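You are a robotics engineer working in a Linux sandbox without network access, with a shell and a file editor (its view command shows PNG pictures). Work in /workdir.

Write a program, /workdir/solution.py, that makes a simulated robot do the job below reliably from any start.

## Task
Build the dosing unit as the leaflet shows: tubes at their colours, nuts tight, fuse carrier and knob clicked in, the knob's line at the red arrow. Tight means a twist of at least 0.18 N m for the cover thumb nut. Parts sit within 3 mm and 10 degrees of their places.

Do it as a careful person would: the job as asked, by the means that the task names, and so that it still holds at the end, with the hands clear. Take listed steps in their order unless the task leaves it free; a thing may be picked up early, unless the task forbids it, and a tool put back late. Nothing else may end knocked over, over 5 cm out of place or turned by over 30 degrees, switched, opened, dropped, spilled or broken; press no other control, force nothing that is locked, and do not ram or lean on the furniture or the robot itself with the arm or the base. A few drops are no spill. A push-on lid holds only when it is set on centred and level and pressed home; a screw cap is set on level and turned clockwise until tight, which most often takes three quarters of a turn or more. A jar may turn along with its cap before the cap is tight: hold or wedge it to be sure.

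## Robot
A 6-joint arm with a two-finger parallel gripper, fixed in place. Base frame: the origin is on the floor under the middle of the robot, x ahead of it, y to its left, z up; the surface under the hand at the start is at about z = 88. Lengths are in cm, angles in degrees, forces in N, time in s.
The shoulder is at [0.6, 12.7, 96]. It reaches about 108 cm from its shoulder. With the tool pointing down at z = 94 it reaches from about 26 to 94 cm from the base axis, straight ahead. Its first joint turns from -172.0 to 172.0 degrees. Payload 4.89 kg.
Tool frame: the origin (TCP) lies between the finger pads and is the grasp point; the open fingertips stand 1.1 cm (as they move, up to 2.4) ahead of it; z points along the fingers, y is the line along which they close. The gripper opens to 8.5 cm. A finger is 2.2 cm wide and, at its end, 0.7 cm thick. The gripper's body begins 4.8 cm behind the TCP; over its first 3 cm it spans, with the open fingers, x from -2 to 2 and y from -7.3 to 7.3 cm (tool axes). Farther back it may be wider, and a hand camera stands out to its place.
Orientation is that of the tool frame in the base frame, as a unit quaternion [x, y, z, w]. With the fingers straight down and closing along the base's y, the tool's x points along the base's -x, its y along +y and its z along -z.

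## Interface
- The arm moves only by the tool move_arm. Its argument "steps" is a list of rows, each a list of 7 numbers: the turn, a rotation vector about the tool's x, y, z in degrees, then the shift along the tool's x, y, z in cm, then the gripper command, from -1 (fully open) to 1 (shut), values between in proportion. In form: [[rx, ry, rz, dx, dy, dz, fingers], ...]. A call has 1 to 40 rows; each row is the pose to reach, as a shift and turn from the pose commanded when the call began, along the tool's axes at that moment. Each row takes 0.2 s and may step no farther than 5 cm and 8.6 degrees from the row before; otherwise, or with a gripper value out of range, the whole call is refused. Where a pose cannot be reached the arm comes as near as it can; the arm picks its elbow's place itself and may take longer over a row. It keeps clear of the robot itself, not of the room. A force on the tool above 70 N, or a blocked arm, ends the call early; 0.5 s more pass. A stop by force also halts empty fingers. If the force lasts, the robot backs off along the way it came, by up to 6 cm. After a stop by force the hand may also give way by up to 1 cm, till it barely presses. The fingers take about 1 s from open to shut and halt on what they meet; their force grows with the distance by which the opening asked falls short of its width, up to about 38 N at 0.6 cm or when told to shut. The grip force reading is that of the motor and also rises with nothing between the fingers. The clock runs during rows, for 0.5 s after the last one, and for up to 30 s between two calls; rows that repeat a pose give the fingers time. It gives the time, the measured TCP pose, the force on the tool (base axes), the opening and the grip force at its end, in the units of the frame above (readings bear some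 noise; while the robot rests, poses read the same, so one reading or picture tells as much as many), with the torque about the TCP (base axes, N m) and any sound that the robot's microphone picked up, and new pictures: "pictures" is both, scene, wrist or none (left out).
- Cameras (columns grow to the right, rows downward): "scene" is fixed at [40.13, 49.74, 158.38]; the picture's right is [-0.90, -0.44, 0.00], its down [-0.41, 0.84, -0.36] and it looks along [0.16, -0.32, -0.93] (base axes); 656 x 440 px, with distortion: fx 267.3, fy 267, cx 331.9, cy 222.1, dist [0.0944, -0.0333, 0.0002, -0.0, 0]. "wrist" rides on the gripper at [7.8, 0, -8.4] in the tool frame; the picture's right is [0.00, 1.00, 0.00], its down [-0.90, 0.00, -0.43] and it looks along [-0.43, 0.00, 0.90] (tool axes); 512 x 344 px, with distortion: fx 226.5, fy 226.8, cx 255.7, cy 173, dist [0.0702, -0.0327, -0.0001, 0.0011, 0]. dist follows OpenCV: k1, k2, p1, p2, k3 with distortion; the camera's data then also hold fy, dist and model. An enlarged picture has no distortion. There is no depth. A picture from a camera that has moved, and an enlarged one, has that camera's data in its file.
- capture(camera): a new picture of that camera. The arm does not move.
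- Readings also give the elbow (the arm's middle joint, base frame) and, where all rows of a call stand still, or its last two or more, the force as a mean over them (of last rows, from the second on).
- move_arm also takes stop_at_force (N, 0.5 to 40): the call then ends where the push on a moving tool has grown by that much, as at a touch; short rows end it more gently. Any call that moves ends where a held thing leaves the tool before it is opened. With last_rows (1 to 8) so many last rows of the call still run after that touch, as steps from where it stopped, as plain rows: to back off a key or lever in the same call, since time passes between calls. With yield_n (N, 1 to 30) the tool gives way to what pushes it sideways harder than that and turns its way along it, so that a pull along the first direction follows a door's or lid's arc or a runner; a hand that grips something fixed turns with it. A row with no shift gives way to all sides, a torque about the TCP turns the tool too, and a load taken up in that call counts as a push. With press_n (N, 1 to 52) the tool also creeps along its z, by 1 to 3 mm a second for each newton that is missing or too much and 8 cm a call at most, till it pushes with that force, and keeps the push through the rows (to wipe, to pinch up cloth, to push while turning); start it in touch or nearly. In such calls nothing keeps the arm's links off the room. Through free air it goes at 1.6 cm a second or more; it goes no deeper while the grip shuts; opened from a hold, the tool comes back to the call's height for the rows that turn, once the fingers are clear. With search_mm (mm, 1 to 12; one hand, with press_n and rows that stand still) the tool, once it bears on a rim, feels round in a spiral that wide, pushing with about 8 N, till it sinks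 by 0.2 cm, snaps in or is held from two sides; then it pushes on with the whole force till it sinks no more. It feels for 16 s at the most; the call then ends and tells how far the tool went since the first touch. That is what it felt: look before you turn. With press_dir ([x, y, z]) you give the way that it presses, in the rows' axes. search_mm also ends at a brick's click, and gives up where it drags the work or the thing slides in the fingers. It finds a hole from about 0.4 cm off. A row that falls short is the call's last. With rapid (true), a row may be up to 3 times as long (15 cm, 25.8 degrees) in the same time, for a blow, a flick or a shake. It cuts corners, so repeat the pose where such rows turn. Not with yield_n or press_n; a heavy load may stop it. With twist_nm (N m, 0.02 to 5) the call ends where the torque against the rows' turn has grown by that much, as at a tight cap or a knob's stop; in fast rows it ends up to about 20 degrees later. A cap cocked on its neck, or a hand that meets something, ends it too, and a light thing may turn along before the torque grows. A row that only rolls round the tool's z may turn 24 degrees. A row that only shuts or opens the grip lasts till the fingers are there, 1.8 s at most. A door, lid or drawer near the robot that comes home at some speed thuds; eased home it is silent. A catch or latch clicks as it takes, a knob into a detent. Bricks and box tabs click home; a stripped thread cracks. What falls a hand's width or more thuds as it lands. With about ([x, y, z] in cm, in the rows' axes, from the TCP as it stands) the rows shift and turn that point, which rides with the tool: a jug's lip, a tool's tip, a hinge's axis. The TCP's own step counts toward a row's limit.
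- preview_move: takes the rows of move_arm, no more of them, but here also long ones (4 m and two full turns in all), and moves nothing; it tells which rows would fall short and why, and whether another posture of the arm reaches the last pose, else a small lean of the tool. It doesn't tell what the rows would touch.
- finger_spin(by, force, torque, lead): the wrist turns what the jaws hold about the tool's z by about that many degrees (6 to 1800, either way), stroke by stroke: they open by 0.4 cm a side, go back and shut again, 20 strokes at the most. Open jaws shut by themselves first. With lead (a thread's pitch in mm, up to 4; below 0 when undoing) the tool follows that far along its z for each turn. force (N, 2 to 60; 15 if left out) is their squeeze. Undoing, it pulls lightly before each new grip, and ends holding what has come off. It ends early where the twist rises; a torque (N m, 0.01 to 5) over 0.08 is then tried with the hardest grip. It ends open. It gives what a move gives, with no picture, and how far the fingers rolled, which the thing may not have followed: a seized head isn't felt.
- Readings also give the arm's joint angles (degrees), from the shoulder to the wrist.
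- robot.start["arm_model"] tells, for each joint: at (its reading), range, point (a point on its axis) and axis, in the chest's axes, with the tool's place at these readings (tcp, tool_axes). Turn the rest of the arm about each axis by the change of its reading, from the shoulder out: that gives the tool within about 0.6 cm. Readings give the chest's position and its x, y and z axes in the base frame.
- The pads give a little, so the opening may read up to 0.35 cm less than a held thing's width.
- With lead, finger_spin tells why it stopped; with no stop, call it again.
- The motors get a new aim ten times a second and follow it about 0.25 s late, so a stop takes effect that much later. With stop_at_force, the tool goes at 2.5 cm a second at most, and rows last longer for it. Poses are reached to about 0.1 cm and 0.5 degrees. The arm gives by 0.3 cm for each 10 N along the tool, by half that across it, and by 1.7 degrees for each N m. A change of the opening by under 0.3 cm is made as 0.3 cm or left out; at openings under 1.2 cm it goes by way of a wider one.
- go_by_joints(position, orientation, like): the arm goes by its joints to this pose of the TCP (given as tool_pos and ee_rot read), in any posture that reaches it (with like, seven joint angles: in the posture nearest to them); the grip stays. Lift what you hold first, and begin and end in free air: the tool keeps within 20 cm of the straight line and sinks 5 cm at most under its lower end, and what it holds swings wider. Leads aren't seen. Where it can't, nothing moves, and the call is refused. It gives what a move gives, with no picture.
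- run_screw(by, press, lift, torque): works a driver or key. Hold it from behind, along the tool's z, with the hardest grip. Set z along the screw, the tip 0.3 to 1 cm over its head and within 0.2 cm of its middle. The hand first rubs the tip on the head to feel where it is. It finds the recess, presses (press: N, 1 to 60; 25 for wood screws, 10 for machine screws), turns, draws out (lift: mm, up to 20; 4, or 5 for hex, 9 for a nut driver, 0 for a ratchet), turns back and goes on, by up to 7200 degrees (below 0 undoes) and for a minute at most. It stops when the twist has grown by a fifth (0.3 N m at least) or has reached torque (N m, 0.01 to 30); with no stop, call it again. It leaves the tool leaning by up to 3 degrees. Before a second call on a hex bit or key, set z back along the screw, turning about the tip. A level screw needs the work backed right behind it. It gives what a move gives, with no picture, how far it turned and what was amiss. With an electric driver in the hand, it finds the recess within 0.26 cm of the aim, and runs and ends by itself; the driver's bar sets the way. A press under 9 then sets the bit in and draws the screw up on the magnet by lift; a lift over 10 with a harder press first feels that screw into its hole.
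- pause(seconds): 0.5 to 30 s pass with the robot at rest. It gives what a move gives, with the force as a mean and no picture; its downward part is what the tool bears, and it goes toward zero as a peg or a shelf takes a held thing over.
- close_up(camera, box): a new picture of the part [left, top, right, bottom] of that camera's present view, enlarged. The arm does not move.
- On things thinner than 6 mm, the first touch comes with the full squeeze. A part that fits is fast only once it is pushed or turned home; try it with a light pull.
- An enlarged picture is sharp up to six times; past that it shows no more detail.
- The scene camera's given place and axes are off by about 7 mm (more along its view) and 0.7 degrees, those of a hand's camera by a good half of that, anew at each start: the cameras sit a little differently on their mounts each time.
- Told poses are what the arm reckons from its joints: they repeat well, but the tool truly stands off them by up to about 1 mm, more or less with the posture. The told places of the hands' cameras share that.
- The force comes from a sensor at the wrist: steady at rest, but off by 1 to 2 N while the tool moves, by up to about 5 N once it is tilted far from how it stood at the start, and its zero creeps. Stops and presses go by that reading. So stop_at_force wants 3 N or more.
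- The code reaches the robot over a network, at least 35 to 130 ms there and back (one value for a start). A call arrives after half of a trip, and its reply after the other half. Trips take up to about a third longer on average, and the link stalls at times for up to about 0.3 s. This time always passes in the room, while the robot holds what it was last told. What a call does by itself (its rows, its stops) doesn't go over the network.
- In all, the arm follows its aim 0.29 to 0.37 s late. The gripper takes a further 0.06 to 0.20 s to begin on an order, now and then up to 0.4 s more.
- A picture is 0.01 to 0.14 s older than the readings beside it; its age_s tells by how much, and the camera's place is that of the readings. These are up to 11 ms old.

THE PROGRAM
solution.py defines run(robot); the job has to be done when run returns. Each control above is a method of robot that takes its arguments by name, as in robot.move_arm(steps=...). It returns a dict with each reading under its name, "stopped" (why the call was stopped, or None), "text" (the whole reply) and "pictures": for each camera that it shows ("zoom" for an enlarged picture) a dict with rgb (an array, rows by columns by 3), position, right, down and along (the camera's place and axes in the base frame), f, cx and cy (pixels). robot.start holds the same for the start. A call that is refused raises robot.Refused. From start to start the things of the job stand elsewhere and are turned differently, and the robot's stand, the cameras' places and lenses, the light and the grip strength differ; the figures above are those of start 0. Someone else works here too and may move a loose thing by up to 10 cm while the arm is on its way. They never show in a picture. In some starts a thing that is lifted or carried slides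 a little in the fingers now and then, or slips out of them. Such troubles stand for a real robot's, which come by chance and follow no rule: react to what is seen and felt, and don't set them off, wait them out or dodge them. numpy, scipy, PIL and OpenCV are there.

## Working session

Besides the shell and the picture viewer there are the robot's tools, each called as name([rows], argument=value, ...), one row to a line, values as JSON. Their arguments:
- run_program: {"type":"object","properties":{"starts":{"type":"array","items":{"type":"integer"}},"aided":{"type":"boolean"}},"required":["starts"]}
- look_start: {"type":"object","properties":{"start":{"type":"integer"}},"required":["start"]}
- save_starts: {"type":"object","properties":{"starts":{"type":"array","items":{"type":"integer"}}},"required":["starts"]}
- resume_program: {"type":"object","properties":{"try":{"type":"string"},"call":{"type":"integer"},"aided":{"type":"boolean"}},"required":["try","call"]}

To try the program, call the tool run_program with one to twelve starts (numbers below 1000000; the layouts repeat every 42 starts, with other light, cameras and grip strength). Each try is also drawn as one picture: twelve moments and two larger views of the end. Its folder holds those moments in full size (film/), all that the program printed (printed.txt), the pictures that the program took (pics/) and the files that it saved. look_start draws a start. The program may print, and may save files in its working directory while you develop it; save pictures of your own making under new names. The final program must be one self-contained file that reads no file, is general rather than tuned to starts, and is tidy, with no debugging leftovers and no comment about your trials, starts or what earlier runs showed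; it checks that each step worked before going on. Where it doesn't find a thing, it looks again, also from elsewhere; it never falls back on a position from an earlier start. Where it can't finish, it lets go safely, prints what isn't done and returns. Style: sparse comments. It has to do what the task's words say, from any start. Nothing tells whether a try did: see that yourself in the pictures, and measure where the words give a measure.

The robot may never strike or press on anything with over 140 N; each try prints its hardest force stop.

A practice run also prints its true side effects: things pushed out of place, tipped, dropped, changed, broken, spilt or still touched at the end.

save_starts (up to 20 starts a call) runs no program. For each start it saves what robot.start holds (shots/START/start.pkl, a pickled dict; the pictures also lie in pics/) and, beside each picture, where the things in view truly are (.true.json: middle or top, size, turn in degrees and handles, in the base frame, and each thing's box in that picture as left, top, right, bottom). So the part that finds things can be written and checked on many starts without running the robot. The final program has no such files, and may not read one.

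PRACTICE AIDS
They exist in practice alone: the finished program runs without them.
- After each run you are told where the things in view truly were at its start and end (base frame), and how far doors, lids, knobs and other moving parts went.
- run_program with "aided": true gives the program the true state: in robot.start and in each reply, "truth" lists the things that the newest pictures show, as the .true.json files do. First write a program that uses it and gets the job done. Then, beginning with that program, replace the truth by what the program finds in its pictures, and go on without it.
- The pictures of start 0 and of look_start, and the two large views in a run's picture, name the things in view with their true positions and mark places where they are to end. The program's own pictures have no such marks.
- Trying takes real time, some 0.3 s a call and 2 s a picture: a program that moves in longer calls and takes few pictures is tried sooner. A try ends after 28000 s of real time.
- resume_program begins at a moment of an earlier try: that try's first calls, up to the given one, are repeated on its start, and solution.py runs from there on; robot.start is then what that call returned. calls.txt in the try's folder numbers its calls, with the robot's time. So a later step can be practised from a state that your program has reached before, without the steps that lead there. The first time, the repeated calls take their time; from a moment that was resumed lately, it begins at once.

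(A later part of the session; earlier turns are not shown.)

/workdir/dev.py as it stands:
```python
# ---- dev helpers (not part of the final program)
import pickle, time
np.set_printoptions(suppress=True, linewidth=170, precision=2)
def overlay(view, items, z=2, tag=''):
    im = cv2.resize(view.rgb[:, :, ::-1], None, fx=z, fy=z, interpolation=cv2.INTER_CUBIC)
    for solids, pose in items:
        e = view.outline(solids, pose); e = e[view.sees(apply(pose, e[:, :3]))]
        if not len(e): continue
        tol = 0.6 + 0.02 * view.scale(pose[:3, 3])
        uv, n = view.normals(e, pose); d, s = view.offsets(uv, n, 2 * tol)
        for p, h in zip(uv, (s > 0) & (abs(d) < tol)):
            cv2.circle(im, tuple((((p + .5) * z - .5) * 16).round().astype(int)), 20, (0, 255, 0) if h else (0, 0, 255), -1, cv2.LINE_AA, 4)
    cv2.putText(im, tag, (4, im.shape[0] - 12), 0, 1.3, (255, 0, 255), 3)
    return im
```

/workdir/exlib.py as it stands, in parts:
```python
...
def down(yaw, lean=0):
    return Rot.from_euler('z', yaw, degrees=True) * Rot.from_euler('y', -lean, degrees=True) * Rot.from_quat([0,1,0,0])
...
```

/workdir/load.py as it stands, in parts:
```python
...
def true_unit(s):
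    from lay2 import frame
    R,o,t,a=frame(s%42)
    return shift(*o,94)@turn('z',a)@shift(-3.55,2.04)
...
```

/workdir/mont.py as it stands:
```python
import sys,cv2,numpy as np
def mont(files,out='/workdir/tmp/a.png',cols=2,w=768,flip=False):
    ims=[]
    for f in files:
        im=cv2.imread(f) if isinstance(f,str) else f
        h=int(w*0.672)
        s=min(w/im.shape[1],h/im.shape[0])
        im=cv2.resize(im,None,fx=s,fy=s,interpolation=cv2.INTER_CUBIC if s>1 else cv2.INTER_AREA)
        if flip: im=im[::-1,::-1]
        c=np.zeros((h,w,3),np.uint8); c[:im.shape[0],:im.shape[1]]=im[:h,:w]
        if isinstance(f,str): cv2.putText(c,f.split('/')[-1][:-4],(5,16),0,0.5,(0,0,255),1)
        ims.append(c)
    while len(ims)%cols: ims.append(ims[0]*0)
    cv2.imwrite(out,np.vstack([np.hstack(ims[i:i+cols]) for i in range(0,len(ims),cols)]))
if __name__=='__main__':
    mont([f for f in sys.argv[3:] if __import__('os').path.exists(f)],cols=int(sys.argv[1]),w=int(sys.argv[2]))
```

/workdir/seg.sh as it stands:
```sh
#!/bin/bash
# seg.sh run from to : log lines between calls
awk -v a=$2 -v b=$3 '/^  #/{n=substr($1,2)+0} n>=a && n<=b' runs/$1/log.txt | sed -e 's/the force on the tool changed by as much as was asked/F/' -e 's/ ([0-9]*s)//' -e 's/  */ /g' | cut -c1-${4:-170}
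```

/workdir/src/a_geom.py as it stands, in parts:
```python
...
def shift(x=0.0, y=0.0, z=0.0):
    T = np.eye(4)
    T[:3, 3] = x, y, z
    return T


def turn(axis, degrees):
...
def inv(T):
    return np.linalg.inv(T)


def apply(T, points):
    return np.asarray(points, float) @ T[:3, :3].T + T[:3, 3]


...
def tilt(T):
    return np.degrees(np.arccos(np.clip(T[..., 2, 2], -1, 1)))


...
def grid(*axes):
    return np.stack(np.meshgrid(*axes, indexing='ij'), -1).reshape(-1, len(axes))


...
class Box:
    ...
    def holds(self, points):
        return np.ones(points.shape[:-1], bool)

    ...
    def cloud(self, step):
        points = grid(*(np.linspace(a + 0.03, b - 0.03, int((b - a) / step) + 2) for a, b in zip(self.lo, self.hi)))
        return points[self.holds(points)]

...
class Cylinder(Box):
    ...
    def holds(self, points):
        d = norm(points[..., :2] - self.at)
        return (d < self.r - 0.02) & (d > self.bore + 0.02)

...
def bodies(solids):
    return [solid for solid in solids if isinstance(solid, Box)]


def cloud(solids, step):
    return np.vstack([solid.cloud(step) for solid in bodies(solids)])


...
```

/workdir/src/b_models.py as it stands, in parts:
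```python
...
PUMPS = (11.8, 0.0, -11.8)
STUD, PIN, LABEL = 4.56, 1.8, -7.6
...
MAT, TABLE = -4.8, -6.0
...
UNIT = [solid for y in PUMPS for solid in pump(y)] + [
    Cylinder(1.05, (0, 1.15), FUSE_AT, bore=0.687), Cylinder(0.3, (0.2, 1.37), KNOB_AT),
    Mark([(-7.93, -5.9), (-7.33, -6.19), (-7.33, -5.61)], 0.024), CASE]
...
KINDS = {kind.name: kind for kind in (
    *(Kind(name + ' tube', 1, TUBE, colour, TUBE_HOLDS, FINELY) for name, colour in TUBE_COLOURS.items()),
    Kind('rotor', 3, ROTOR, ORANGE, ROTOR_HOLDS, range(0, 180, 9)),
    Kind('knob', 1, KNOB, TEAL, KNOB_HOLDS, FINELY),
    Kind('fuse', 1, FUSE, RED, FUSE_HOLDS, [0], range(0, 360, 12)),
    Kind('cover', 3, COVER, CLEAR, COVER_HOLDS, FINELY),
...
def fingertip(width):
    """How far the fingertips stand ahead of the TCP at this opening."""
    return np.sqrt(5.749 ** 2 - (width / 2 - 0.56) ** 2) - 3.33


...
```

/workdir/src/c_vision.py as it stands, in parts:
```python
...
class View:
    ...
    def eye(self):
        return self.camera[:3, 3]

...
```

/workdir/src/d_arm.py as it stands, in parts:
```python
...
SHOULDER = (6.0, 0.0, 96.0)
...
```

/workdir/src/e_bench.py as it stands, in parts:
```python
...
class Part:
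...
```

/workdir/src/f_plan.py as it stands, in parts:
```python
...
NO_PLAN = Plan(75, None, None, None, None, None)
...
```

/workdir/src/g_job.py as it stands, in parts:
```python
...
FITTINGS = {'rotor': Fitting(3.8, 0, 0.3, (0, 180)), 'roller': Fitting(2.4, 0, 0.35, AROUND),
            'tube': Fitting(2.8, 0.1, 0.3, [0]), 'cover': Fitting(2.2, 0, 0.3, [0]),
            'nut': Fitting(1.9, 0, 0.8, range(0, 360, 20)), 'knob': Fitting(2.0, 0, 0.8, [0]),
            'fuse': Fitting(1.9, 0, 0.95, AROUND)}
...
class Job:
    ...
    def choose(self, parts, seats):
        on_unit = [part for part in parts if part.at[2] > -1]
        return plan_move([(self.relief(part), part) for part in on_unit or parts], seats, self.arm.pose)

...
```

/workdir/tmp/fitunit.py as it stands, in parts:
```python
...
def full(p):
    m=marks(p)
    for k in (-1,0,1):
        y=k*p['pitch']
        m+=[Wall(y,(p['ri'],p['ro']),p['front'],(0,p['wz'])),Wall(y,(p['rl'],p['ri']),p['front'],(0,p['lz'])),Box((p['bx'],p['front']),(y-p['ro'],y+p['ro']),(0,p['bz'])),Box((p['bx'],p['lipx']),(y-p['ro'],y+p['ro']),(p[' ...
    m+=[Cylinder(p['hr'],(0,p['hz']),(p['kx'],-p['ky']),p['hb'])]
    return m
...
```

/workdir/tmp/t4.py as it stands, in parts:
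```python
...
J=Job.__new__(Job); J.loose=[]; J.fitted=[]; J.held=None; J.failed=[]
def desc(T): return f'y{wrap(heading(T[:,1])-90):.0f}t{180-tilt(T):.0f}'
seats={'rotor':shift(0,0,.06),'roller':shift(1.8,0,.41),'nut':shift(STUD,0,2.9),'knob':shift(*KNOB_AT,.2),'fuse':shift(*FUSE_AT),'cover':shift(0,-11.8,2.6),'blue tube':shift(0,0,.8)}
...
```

```bash
cd /workdir && R=runs/028_start345; python3 mont.py 4 480 $R/o0110_any.jpg $R/o0112_ex_rotor.jpg $R/o0130_any.jpg $R/o0133_ex_rotor.jpg $R/o0173_any.jpg $R/o0187_ex_rotor.jpg $R/o0197_any.jpg $R/o0200_ex_rotor.jpg; ./seg.sh 028_start345 98 133 170 | grep -v "^glance"
```

```text
 #99 t152 steps=4 stop_a=10 [ 9.55 -8.58 2.64] y105 l10 j-122 F[0.5, -0.8, 0.5] M0.02 w2.62 g0.2 
 #100 t154 steps=1 stop_a=8 [ 9.55 -8.58 -1.34] y105 l10 j-123 F[0.9, -0.5, 1.2] M0.01 w2.62 g0.2 
 #101 t156 steps=3 [ 9.56 -8.58 -1.34] y105 l10 j-123 F[0.8, -0.2, 1.2] M0.02 w1.57 g29.7 
 #102 t157 steps=3 [ 9.54 -8.6 2.64] y105 l10 j-123 F[0.3, -0.8, -0.4] M0.0 w1.57 g30.0 
 #103 t162 steps=21 [ 0.79 -11.86 9.59] y0 l10 j-24 F[0.9, -0.2, 1.2] M-0.02 w0.0 g22.2 stopped in row 21: the held thing left the tool
MISHAP 103 it left the fingers
 #104 t164 steps=3 [ 0.79 -11.86 9.61] y0 l10 j-24 F[1.3, -0.1, 0.9] M-0.02 w0.61 g0.2 
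 #105 t165 steps=2 [ 0.73 -11.86 11.99] y0 l10 j-24 F[0.4, 0.9, 0.4] M-0.01 w0.61 g0.0 
 #106 t168 steps=7 [-6.97 -0.01 15.03] y0 l0 j-17 F[0.6, -0.8, 0.0] M0.0 w8.51 g0.1 
follow 107 [ 0. 0. 0. -0. -0. -0.] left [ 0. 0. 0. -0. -0. -0.]
 #108 t173 steps=7 [ 0.74 -11.93 11.96] y0 l0 j-25 F[0.0, -0.2, 0.1] M0.0 w8.51 g0.0 
examine 110 rotor [ 0.4 -10.6 1.4] [-0.53 -9.98 0. ] yaw98.3 tilt0.0 0.25
anyhow 110 rotor [ 0.31 -11.25 0.8 ] yaw-105.0 tilt83.4 0.75
plan 63.0 w3.774539111668459 [ 0.65 -9.96 0.95] yaw-135 lean0 tip [0.36 0.1 0.22] -> [-21.35 -1.3 -4.38] yaw-105.0 tilt83.4
 #111 t208 steps=22 [ 0.72 -11.13 7.17] y-135 l0 j111 F[0.2, -0.6, 0.2] M0.01 w6.85 g0.0 
examine 112 rotor [ 0.7 -10. 1. ] [ 0.39 -10. 0. ] yaw72.5 tilt0.0 0.26
anyhow 112 rotor [ 0.8 -9.39 1.02] yaw75.3 tilt95.8 0.37
MISHAP 112 it is no longer there
 #113 t214 steps=3 [ 0.72 -11.13 7.17] y-135 l0 j111 F[0.2, -0.3, 0.0] M0.0 w7.42 g0.1 
 #114 t215 steps=3 [ 0.71 -11.14 11.17] y-135 l0 j111 F[0.1, -0.6, -0.4] M-0.02 w7.42 g0.1 
 #115 t221 steps=22 [-7.02 0.05 15.01] y0 l0 j-17 F[0.1, -0.8, 0.4] M-0.02 w8.51 g0.2 
follow 116 [ 0. 0. 0. -0. -0. -0.] left [ 0. 0. 0. -0. -0. -0.]
 #117 t225 steps=7 [ 0.65 -10.01 12.02] y0 l0 j-24 F[0.7, 0.7, 0.5] M0.01 w8.51 g0.0 
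examine 119 rotor [ 0.4 -10.6 1.3] [-0.53 -9.94 -0. ] yaw97.8 tilt0.0 0.22
anyhow 119 rotor [ 0.27 -11.34 0.85] yaw-105.1 tilt87.7 0.74
plan NONE [array([ 0.63, -10.04, 0.9 ])]
 #120 t258 steps=8 [ -1.3 -10.65 8.71] y-30 l0 j5 F[0.5, -0.6, 0.3] M0.02 w0.0 g23.7 
 #121 t264 steps=24 stop_a=3 [ -1.28 -10.64 4.07] y-30 l0 j5 F[-0.3, -0.3, 0.0] M0.0 w0.0 g24.0 
 #122 t265 steps=5 press_=5 press_=[1.2246467991473532e-16, -0.0, 1.0] [ -1.29 -10.64 3.85] y-30 l0 j5 F[-0.8, 0.2, 3.7] M0.0 w0.0 g23.8 
 #123 t269 steps=13 stop_a=15 press_=5 press_=[1.2246467991473532e-16, -0.0, 1.0] [ -3.1 -12.43 2.44] y-30 l0 j3 F[0.1, -0.3, 0.5] M0.01 w0.0 g23.5 
MISHAP 123 there was no room to take it
 #124 t271 steps=3 [ -2.97 -12.38 2.44] y-30 l0 j3 F[4.0, 0.0, -0.2] M0.0 w0.58 g0.2 
 #125 t272 steps=3 [ -3. -12.39 6.37] y-30 l0 j3 F[-0.3, -0.2, -0.5] M-0.01 w0.61 g0.1 
 #126 t274 steps=8 [-7. 0.04 14.93] y0 l0 j-17 F[0.4, 0.1, 0.8] M0.0 w8.51 g0.1 
follow 127 [ 0. 0. 0. -0. -0. -0.] left [ 0. 0. 0. -0. -0. -0.]
 #128 t279 steps=7 [ 0.67 -10.04 11.91] y0 l0 j-24 F[-0.3, 0.0, 0.1] M0.0 w8.51 g0.0 
examine 130 rotor [ 0.3 -10.5 1.4] [-0.45 -9.89 0. ] yaw82.1 tilt0.0 0.35
anyhow 130 rotor [ 0.27 -11.25 0.74] yaw-103.2 tilt89.2 0.88
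plan 63.8 w3.520053607864451 [ 0.57 -9.93 0.76] yaw-135 lean0 tip [-0.24 -0.07 0.27] -> [-21.31 -1.31 -3.91] yaw-103.2 tilt89.2
 #131 t315 steps=22 [ 0.58 -10.99 8.15] y-135 l0 j111 F[-0.1, -0.2, 1.2] M-0.01 w6.53 g0.1 
 #132 t316 steps=2 stop_a=10 [ 0.48 -11.03 7.14] y-135 l0 j111 F[0.2, 0.2, 0.2] M0.02 w6.53 g0.0 
examine 133 rotor [ 0.6 -9.9 0.8] [ 0.26 -10.23 0. ] yaw70.8 tilt0.0 0.26
anyhow 133 rotor [ 0.29 -11.14 1.06] yaw-104.5 tilt87.9 0.35
MISHAP 133 it is no longer there
```

View /workdir/tmp/a.png

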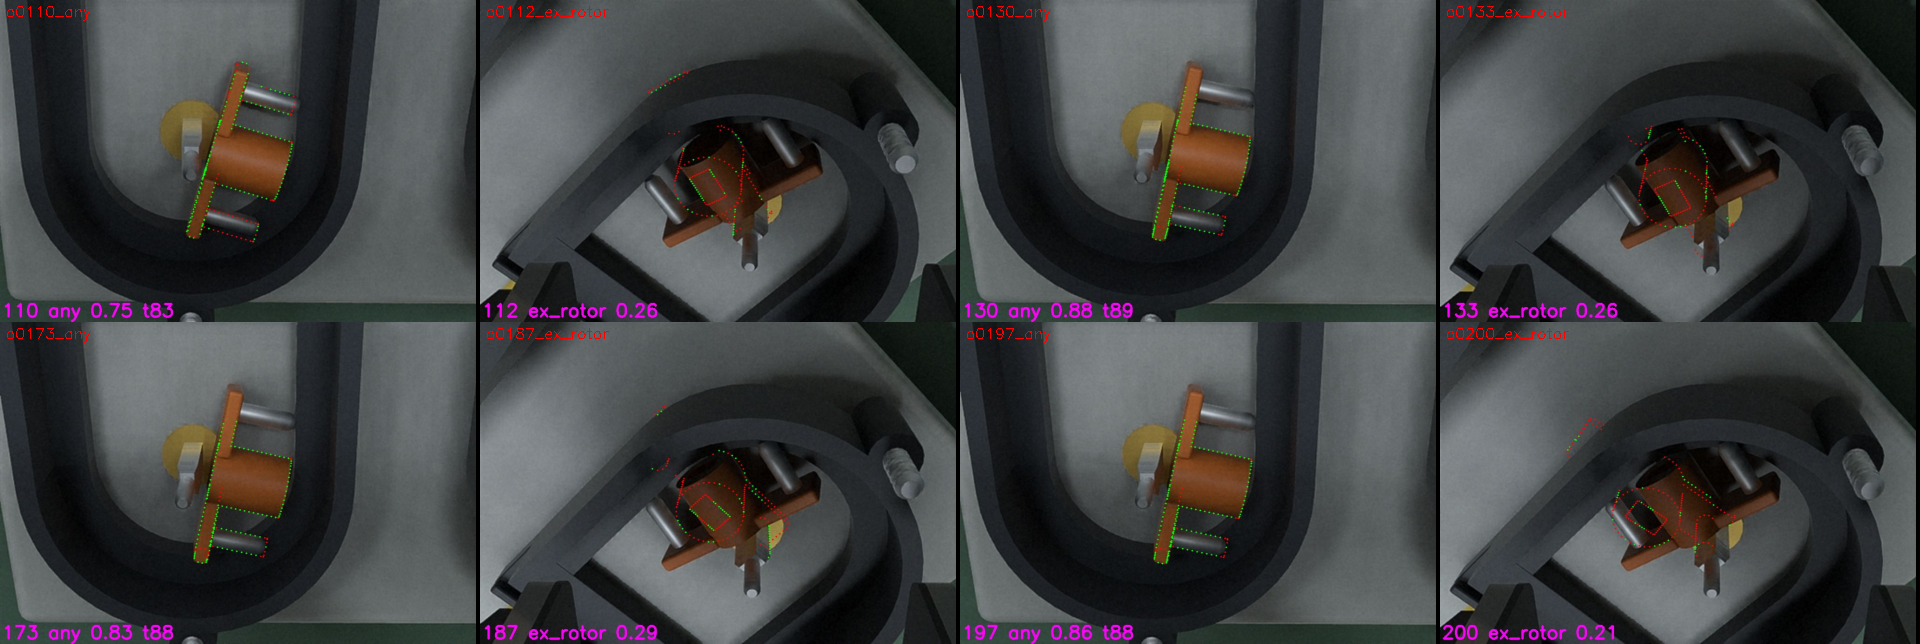

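```bash
cd /workdir && cat tmp/t19.py; grep -E "^(plan|MISHAP|STUCK|=====|follow)|^(examine|anyhow).* 0\.[6-9].$" runs/028_start350/log.txt | sed -e 's/  */ /g' | awk '/MISHAP 88/{p=1} p' | cut -c1-120 | awk '/^(exam|anyh)/ && /roller/ && !/\[ ?(19|20|21)\./ {next} {print}' | head -75
```

```text
exec(open('/workdir/tmp/t4.py').read().split("if __name__")[0])
C=collections.Counter(); rng=np.random.default_rng(0)
for s in range(42):
    U,J.loose=parts_of(s); J.arm=types.SimpleNamespace(shoulder=apply(inv(U),SHOULDER),pose=down((0,0,12),0),origin=U)
    J.loose=[p for p in J.loose if p.kind.name!='rotor']
    for part in J.loose:
        if part.kind.name!='roller': continue
        R=shift(0,rng.choice(PUMPS),.06)@turn('z',rng.uniform(-2,2)); J.fitted=[Part(KINDS['rotor'],R)]
        for x in (PIN,-PIN):
            seat=shift(*apply(R,(x,0,.35))); p=J.choose([part],[seat@turn('z',a) for a in AROUND])
            key='NONE' if p is NO_PLAN else 'detour' if not within(p.goal,seat,1,360) else desc(p.goal@p.grip)+f' a{norm(apply(p.grip,(0,0,fingertip(p.width)))[:2]):.1f}'
            C[x,key]+=1
for k in sorted(C): print(k,C[k])
MISHAP 88 it left the fingers
follow 92 [ 0. 0. 0. -0. -0. 0.] left [ 0. 0. 0. -0. -0. 0.]
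examine 95 rotor [-0.4 -0. 1.4] [0.05 0.01 0.01] yaw-3.1 tilt0.0 0.90
plan 4.5 w1.6 [0.05 0.01 1.36] yaw-3 lean0 tip [0. 0. 0.65] -> [0. 0. 0.06] yaw0.0 tilt0.0
examine 97 rotor [0.1 0. 1.4] [0.08 0.03 0.01] yaw-3.1 tilt0.0 0.89
plan 4.5 w1.6 [0.08 0.03 1.36] yaw-3 lean0 tip [0. 0. 0.65] -> [0. 0. 0.06] yaw0.0 tilt0.0
MISHAP 125 it did not go on
follow 134 [-0.21 -0.14 -0.01 -0. -0. -0.38] left [-0.21 -0.14 -0.01 -0. -0. -0.38]
plan 1.6 w1.6 [-2.96 26.12 -3.44] yaw-15 lean0 tip [-0. 0. 0.5] -> [0. 0. 0.06] yaw0.0 tilt0.0
examine 137 rotor [-3. 26.1 -3.4] [-2.88 26.21 -4.79] yaw-14.8 tilt0.0 0.89
plan 1.6 w1.6 [-2.88 26.21 -3.44] yaw-15 lean0 tip [0. 0. 0.5] -> [0. 0. 0.06] yaw180.0 tilt0.0
===== rotor [ 0. -11.8 0.06] call 150 real 402 cpu 41
plan 2.1 w1.6 [17.65 -7.01 -3.45] yaw-60 lean10 tip [0.12 0. 0.66] -> [ 0. -11.8 0.06] yaw0.0 tilt0.0
MISHAP 153 it is no longer there
follow 157 [-0. 0. 0. -0. 0. -0.] left [-0.21 -0.14 -0.01 -0. -0. -0.38]
examine 160 rotor [12.4 -0.9 -3.5] [12.67 -0.77 -4.79] yaw121.2 tilt0.0 0.83
anyhow 160 rotor [12.66 -0.77 -4.76] yaw-58.9 tilt0.2 0.85
plan 1.2 w1.6 [12.67 -0.77 -3.44] yaw-59 lean0 tip [-0. 0. 0.5] -> [ 0. -11.8 0.06] yaw180.0 tilt0.0
examine 162 rotor [12.7 -0.8 -3.4] [12.68 -0.78 -4.79] yaw121.1 tilt0.0 0.90
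plan 1.1 w1.6 [12.68 -0.78 -3.44] yaw-59 lean0 tip [-0. 0. 0.5] -> [ 0. -11.8 0.06] yaw180.0 tilt0.0
===== roller [-1.8 11.79 0.41] call 176 real 482 cpu 51
plan 0.3 w1.78 [11.28 7.55 -3.59] yaw-0 lean0 tip [0. 0. 0.69] -> [-1.8 11.79 0.41] yaw0.0 tilt0.0
plan 0.3 w1.78 [11.3 7.53 -3.58] yaw3 lean0 tip [-0. 0. 0.69] -> [-1.8 11.79 0.41] yaw180.0 tilt0.0
MISHAP 186 it left the fingers
follow 190 [-0. 0. 0. -0. 0. -0.] left [-0.21 -0.14 -0.01 -0. -0. -0.38]
anyhow 193 roller [19.45 21.94 -3.56] yaw-93.2 tilt90.6 0.64
anyhow 199 roller [20.77 24.04 -5.53] yaw87.0 tilt116.0 0.60
anyhow 239 roller [ 20.85 -16.7 -1.02] yaw0.4 tilt129.2 0.66
anyhow 254 roller [ 19.15 -19.95 -2.46] yaw90.4 tilt38.6 0.61
anyhow 331 roller [ 20.75 -16.52 -0.73] yaw0.3 tilt124.3 0.62
anyhow 334 roller [19.27 22.73 -5. ] yaw170.1 tilt79.6 0.66
anyhow 360 roller [19.24 21.03 -5.54] yaw-179.8 tilt78.3 0.69
anyhow 361 roller [20.07 22.01 -5.2 ] yaw-92.9 tilt71.6 0.67
anyhow 486 roller [ 19.17 -15.98 -0.52] yaw89.5 tilt49.7 0.61
examine 535 roller [19.8 22.9 -4.8] [19.18 22.95 -5.09] yaw176.9 tilt90.0 0.61
anyhow 535 roller [20.11 23.75 -4.96] yaw86.8 tilt71.7 0.63
anyhow 537 roller [20.07 22.08 -4.6 ] yaw-93.2 tilt108.4 0.62
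anyhow 619 roller [ 20.48 -14.43 1. ] yaw0.3 tilt120.2 0.64
anyhow 702 roller [ 19.44 -16.13 -0.68] yaw90.1 tilt52.4 0.60
plan 0.6 w1.78 [12.45 26.36 -3.6 ] yaw167 lean0 tip [-0. 0. 0.69] -> [-1.8 11.79 0.41] yaw-165.0 tilt0.0
plan 0.6 w1.78 [12.47 26.32 -3.58] yaw153 lean0 tip [ 0. -0. 0.69] -> [-1.8 11.79 0.41] yaw30.0 tilt0.0
===== roller [ 1.8 11.81 0.41] call 751 real 1587 cpu 349
plan 0.9 w1.78 [16.97 12.11 -3.59] yaw1 lean0 tip [0. 0. 0.69] -> [ 1.8 11.81 0.41] yaw0.0 tilt0.0
plan 0.9 w1.78 [16.98 12.07 -3.58] yaw2 lean0 tip [0. 0. 0.69] -> [ 1.8 11.81 0.41] yaw0.0 tilt0.0
===== roller [-1.8 -0. 0.41] call 768 real 1627 cpu 353
plan 0.6 w1.78 [15.98 6.28 -3.59] yaw3 lean0 tip [0. 0. 0.69] -> [-1.8 -0. 0.41] yaw0.0 tilt0.0
plan 0.6 w1.78 [16.02 6.26 -3.58] yaw12 lean0 tip [0. 0. 0.69] -> [-1.8 -0. 0.41] yaw-15.0 tilt0.0
MISHAP 778 it left the fingers
follow 782 [-0. 0. 0. -0. 0. -0.] left [-0.21 -0.14 -0.01 -0. -0. -0.38]
anyhow 786 roller [20.05 18.63 -4.59] yaw89.7 tilt87.9 0.62
anyhow 794 roller [20.23 17.01 -5.06] yaw-89.7 tilt75.1 0.66
anyhow 832 roller [21.57 -4.77 -4.64] yaw0.2 tilt140.2 0.69
anyhow 843 roller [ 19.36 -16.69 -1.86] yaw90.5 tilt50.4 0.66
anyhow 858 roller [ 21.19 -15.44 -1.54] yaw0.3 tilt139.5 0.71
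anyhow 860 roller [ 21.21 -15.44 -1.56] yaw0.7 tilt139.5 0.71
examine 943 roller [20.2 18.2 -4.7] [20.95 17.89 -5.09] yaw-0.1 tilt90.0 0.65
anyhow 943 roller [20.58 18.12 -6.15] yaw-0.2 tilt57.8 0.60
anyhow 965 roller [19.71 22.82 -5.67] yaw87.3 tilt54.1 0.68
examine 976 roller [19.5 19.9 -3.5] [20.96 17.91 -5.09] yaw-0.3 tilt90.0 0.64
anyhow 984 roller [20.4 24.05 -5.57] yaw86.9 tilt117.6 0.65
anyhow 987 roller [19.26 16.15 -5.33] yaw-179.7 tilt75.9 0.61
anyhow 988 roller [20.16 16.92 -4.95] yaw-89.9 tilt72.4 0.66
anyhow 989 roller [20.17 22.28 -5.83] yaw-92.9 tilt62.5 0.64
anyhow 1030 roller [ 21.11 -16.88 -1.13] yaw0.5 tilt121.4 0.62
examine 1133 roller [20.2 18.1 -4.6] [19.23 17.88 -5.09] yaw-180.0 tilt90.0 0.67
anyhow 1133 roller [19.21 17.92 -5.02] yaw-179.1 tilt88.2 0.73
```

```bash
cd /workdir && R=runs/028_start350; python3 mont.py 4 480 $R/o0193_any.jpg $R/o0199_any.jpg $R/o0334_any.jpg $R/o0361_any.jpg $R/o0535_any.jpg $R/o0786_any.jpg $R/o0943_any.jpg $R/o0965_any.jpg $R/o0976_ex_roller.jpg $R/o1133_any.jpg $R/o0095_ex_rotor.jpg $R/o0104_hold_rotor.jpg; ./seg.sh 028_start350 97 112 150 | grep -v "^glance"
```

```text
 #98 t126 steps=4 stop_a=10 [0.05 0.05 7.11] y-3 l0 j-18 F[0.2, 0.4, 0.3] M0.01 w2.64 g0.1 
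 #99 t128 steps=1 stop_a=8 [0.06 0.05 3.09] y-3 l0 j-18 F[0.7, 0.1, -0.1] M-0.01 w2.64 g0.1 
 #100 t130 steps=3 [0.06 0.04 3.1 ] y-3 l0 j-18 F[0.0, -0.8, 0.4] M0.0 w1.56 g35.7 
 #101 t131 steps=1 stop_a=6 [0.05 0.02 3.11] y-3 l0 j-18 F[0.2, -0.3, 0.9] M-0.01 w1.56 g36.0 stopped in row 1: F
 #102 t132 steps=3 [-1.74 -1. 7.03] y-3 l0 j-19 F[0.6, 0.4, -0.5] M-0.02 w1.61 g35.6 
 #103 t134 steps=2 [0.01 0.04 6.92] y-0 l0 j-21 F[0.3, 0.8, -0.8] M0.0 w1.61 g36.1 
hold 104 rotor [ -0.2 0.02 0.03 -0.5 -14.76 -2.08] 0.71
 #105 t136 steps=6 [0.2 0. 8.91] y-2 l15 j-16 F[0.5, 0.6, 0.1] M0.03 w1.61 g35.6 
 #106 t138 steps=2 stop_a=10 [0.23 0.02 6.94] y-2 l15 j-16 F[0.5, 0.8, 0.4] M0.05 w1.61 g35.7 
hold 107 rotor [ 0.02 -0.03 0. -0.06 0.26 -0.27] 0.81
unit [-0.03 -0.01 -0.01] 0.23
 #108 t139 steps=1 [0.23 0.02 6.94] y-2 l14 j-16 F[-0.4, 0.5, 0.6] M0.02 w1.61 g35.7 
 #109 t142 steps=15 stop_a=6 [ 0.17 -0.05 4.85] y-2 l14 j-16 F[0.6, 0.8, 0.3] M0.04 w1.61 g35.6 stopped in row 11: F
lowered 1.69
 #110 t143 steps=3 [0.31 0.07 6.95] y-2 l15 j-16 F[0.3, 1.5, 0.4] M0.04 w1.61 g36.0 
 #111 t144 steps=2 [0.33 0.07 6.95] y-2 l15 j-16 F[0.3, 1.4, 0.3] M0.05 w1.61 g36.1 
hold 112 rotor [-0.01 0.03 -0. 0.2 -0.05 0.27] 0.85
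unit [-0.02 -0.02 -0. ] 0.21
```

View /workdir/tmp/a.png

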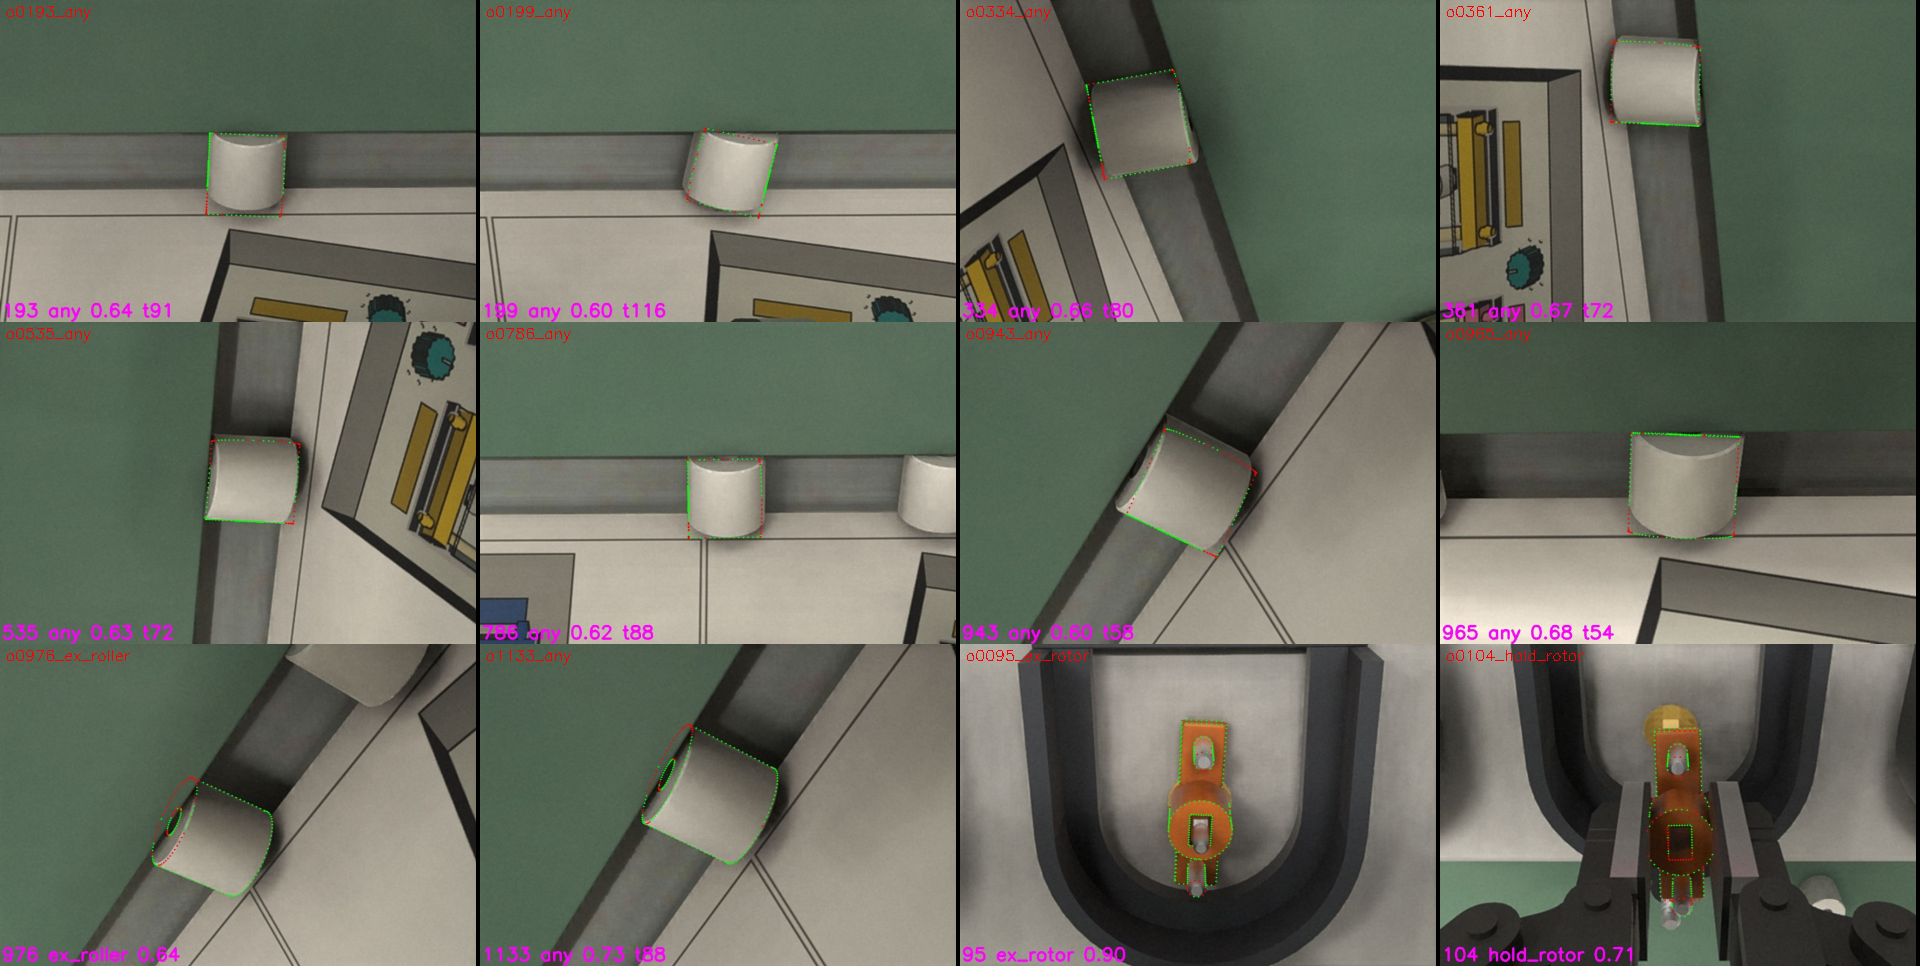

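```bash
cd /workdir && cat > tmp/settle.py <<'E'
exec(open('/workdir/load.py').read())
# rough resting poses of dropped parts, by lowering the centre of mass over a fine height map
C=.04; LO=np.array([-14,-20.]); rng=np.random.default_rng(int(sys.argv[1]))
def hmap(fitted):
    xs=np.arange(-14,10,C); ys=np.arange(-20,20,C); G=grid(xs,ys,[0]); H=np.full(len(G),MAT)
    for solids,pose in [(UNIT,np.eye(4))]+[p.model for p in fitted]:
        L=apply(inv(pose),G)
        for s in bodies(solids):
            m=np.flatnonzero(((L[:,:2]>s.lo[:2])&(L[:,:2]<s.hi[:2])).all(1)); P=L[m].copy(); P[:,2]=(s.lo[2]+s.hi[2])/2
            m=m[s.holds(P)]; H[m]=np.maximum(H[m],s.hi[2]+pose[2,3])
    return H.reshape(len(xs),-1)
def settle(k,H):
    P=cloud(k.solids,.16); com=P.mean(0); P=P-com
    def z(xy,R):
        Q=P@R.T; i=np.clip(np.int32((Q[:,:2]+xy-LO)/C),0,np.array(H.shape)-1); return (H[i[:,0],i[:,1]]-Q[:,2]).max()+.03
    xy=rng.uniform((-5,-4.5),(4,4.5)); R=Rotation.from_rotvec(rng.normal(0,.6,3)).as_matrix()@turn('z',rng.uniform(0,360))[:3,:3]; h=z(xy,R)
    for i in range(3000):
        s=rng.choice([.25,.5,1]); xy2=xy+rng.normal(0,.08*s,2); R2=Rotation.from_rotvec(rng.normal(0,.07*s,3)).as_matrix()@R; h2=z(xy2,R2)
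        if h2<h: xy,R,h=xy2,R2,h2
    T=shift(*xy,h); T[:3,:3]=R; return T@shift(*-com)
rot=[('rotor',shift(0,y,.06)) for y in PUMPS]; rol=[('roller',shift(x,y,.41)) for y in PUMPS for x in (PIN,-PIN)]
tub=[('blue tube',shift(0,y,.8)) for y in PUMPS]; cov=[('cover',shift(0,y,2.6)) for y in PUMPS]
cases=[]
for n,f,c in (('rotor',rot[:1],12),('rotor',rot[:2],4),('roller',rot,8),('roller',rot+rol[:3],6),('roller',rot+rol[3:4],6),('roller',rot+rol[:4],4),('nut',rot+rol+tub+cov,0)):
    H=hmap([Part(KINDS[a],p) for a,p in f])
    for _ in range(c): cases.append((n,settle(KINDS[n],H),f))
pickle.dump(cases,open(f'/workdir/tmp/cases{sys.argv[1]}.pkl','wb'))
E
cat > tmp/t24.py <<'E'
exec(open('/workdir/tmp/t4.py').read().split("if __name__")[0])
cases=pickle.load(open(f'/workdir/tmp/cases{sys.argv[1]}.pkl','rb')); U=true_unit(9)
J.arm=types.SimpleNamespace(shoulder=apply(inv(U),SHOULDER),pose=down((0,0,12),0),origin=U)
for i,(n,pose,f) in list(enumerate(cases))[int(sys.argv[2])::2]:
    part=Part(KINDS[n],pose); part.astray=True; J.fitted=[Part(KINDS[a],p) for a,p in f]; J.loose=[part]; t=time.time()
    if part.at[2]<-1: continue
    p=J.choose([part],[shift(y=-11.8)@seats[n]@turn('z',a) for a in FITTINGS[n].turns])
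    print(f'{i:02d}',n,len(f),part.at.round(1),f'T{tilt(pose):.0f}','NONE' if p is NO_PLAN else f'w{p.width:.2f} c{p.cost:.1f} {desc(part.pose@p.grip)} tip{apply(p.grip,(0,0,fingertip(p.width))).round(1)}',f'{time.time()-t:.0f}s',flush=True)
E
export OMP_NUM_THREADS=1 OPENBLAS_NUM_THREADS=1; time python3 tmp/settle.py 0; for k in 0 1; do timeout 480 python3 tmp/t24.py 0 $k > tmp/t24_$k.out 2>&1 & done; wait; sort tmp/t24_?.out | tee tmp/t24_old.txt
```

```text
00 rotor 1 [-0.4 -1.2  1.4] T3 w0.50 c13.4 y-10t3 tip[-2.2  0.   0.6] 2s
01 rotor 1 [-2.5  1.5  1.8] T11 w0.50 c13.5 y3t1 tip[ 2.7 -0.   0.7] 2s
02 rotor 1 [0.1 1.5 1.4] T3 w4.04 c45.6 y-120t10 tip[-0.1 -0.7  1. ] 8s
03 rotor 1 [-1.8 -1.7  1.4] T0 w4.10 c17.0 y-84t0 tip[0.  0.  1.2] 2s
04 rotor 1 [-1.2  1.1  1.4] T0 w0.50 c14.2 y25t10 tip[2.1 0.  0.7] 2s
05 rotor 1 [ 1.9 -0.5  1. ] T84 NONE 33s
06 rotor 1 [-0.2  1.1  0.9] T95 w4.10 c33.8 y-98t11 tip[0.  0.1 1.6] 3s
07 rotor 1 [-2.8 -0.2  1.4] T0 w0.50 c15.2 y94t10 tip[1.7 0.  1. ] 2s
08 rotor 1 [ 0.1 -1.5  1.4] T2 w4.03 c45.7 y120t10 tip[ 0.1 -0.7  1. ] 9s
09 rotor 1 [-1.6  0.2  1.4] T0 w0.50 c15.8 y72t10 tip[-2.1  0.   0.9] 2s
10 rotor 1 [ 0.9 -0.8  1.2] T120 w2.00 c45.2 y-55t47 tip[-0.8 -0.   1. ] 9s
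11 rotor 1 [1.  0.8 2. ] T33 w0.50 c25.9 y-71t36 tip[-2.   0.   1.2] 2s
12 rotor 2 [0.9 1.9 2.2] T0 w4.10 c61.7 y60t0 tip[-0.  -0.6  1.3] 28s
13 rotor 2 [3.3 4.5 1.4] T0 w4.10 c16.0 y46t10 tip[-0.   0.5  0.8] 2s
14 rotor 2 [-3.3  0.3  1.4] T0 w0.50 c16.2 y-82t10 tip[2.3 0.  0.9] 2s
15 rotor 2 [-1.3 -1.6  1.4] T0 w4.10 c18.0 y-88t10 tip[ 0.  -0.5  0.9] 2s
16 roller 3 [-1.9 -1.9  1.2] T0 w1.78 c5.6 y77t0 tip[-0.   0.   1.1] 1s
17 roller 3 [5.4 2.3 1.2] T0 w1.78 c3.1 y33t10 tip[-0.2  0.2  0.6] 1s
18 roller 3 [-1.1  2.1  0.9] T90 w1.78 c41.6 y-77t23 tip[-0.  -0.1  1.3] 2s
19 roller 3 [-2.9  1.8  0.9] T90 w1.78 c60.1 y-47t4 tip[ 0.  -0.1  0.7] 10s
20 roller 3 [ 3.5 -4.   0.9] T90 w1.67 c30.1 y120t0 tip[-0.1 -0.7  0.8] 2s
21 roller 3 [-1.5 -1.4  1.2] T0 w1.78 c8.1 y77t10 tip[-0.4  0.2  1.2] 1s
22 roller 3 [1.1 1.5 0.4] T180 w1.77 c69.9 y60t30 tip[ 0.7 -0.2  0.7] 25s
23 roller 3 [3.3 4.3 1.2] T0 w1.78 c3.0 y48t0 tip[0.  0.  0.7] 1s
24 roller 6 [0.8 1.5 1.5] T41 w1.78 c63.1 y-92t41 tip[ 0.7 -0.2  1. ] 31s
25 roller 6 [2.2 5.  1.2] T0 w1.78 c3.2 y65t0 tip[-0.  -0.   0.7] 1s
26 roller 6 [-3.5  0.5  1.2] T0 w1.78 c3.6 y-7t10 tip[-0.1 -0.   0.8] 1s
27 roller 6 [-0.3 -3.9  3.8] T0 w1.78 c0.9 y5t0 tip[ 0.  -0.   0.7] 1s
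28 roller 6 [-0.2 -1.7  1.5] T36 w1.78 c8.6 y84t16 tip[0.3 0.1 1. ] 0s
29 roller 6 [-0.1 -1.7  0.9] T90 w1.67 c37.2 y93t12 tip[0.2 0.6 0.8] 2s
30 roller 4 [1.3 1.1 1.5] T38 w1.78 c59.6 y-132t38 tip[-0.4 -0.6  1. ] 31s
31 roller 4 [ 0.9 -1.1  1. ] T83 w2.08 c61.3 y135t0 tip[0.1 0.3 1.6] 25s
32 roller 4 [-2.6 -1.6  0.9] T90 w1.67 c62.6 y87t18 tip[-0.7 -0.1  0.8] 10s
33 roller 4 [-1.4 -1.8  0.9] T90 NONE 9s
34 roller 4 [-1.9  1.9  1.2] T0 w1.78 c5.8 y-79t0 tip[0.  0.  1.1] 1s
35 roller 4 [ 2.4 -5.   0.4] T180 w1.80 c45.8 y105t0 tip[ 0.  -0.   1.4] 9s
36 roller 7 [ 0.1 -1.7  0.9] T90 NONE 29s
37 roller 7 [-3.   1.9  1.2] T0 w1.78 c5.5 y-74t0 tip[-0.  -0.   1.1] 1s
38 roller 7 [-0.9  5.9  0.9] T90 w1.78 c32.8 y-85t4 tip[-0.1  0.   1.2] 2s
39 roller 7 [-3.4 -0.7  1.2] T0 w1.78 c5.1 y21t0 tip[-0.  -0.   1.1] 1s
real	0m11.461s
user	0m11.255s
sys	0m0.168s
```

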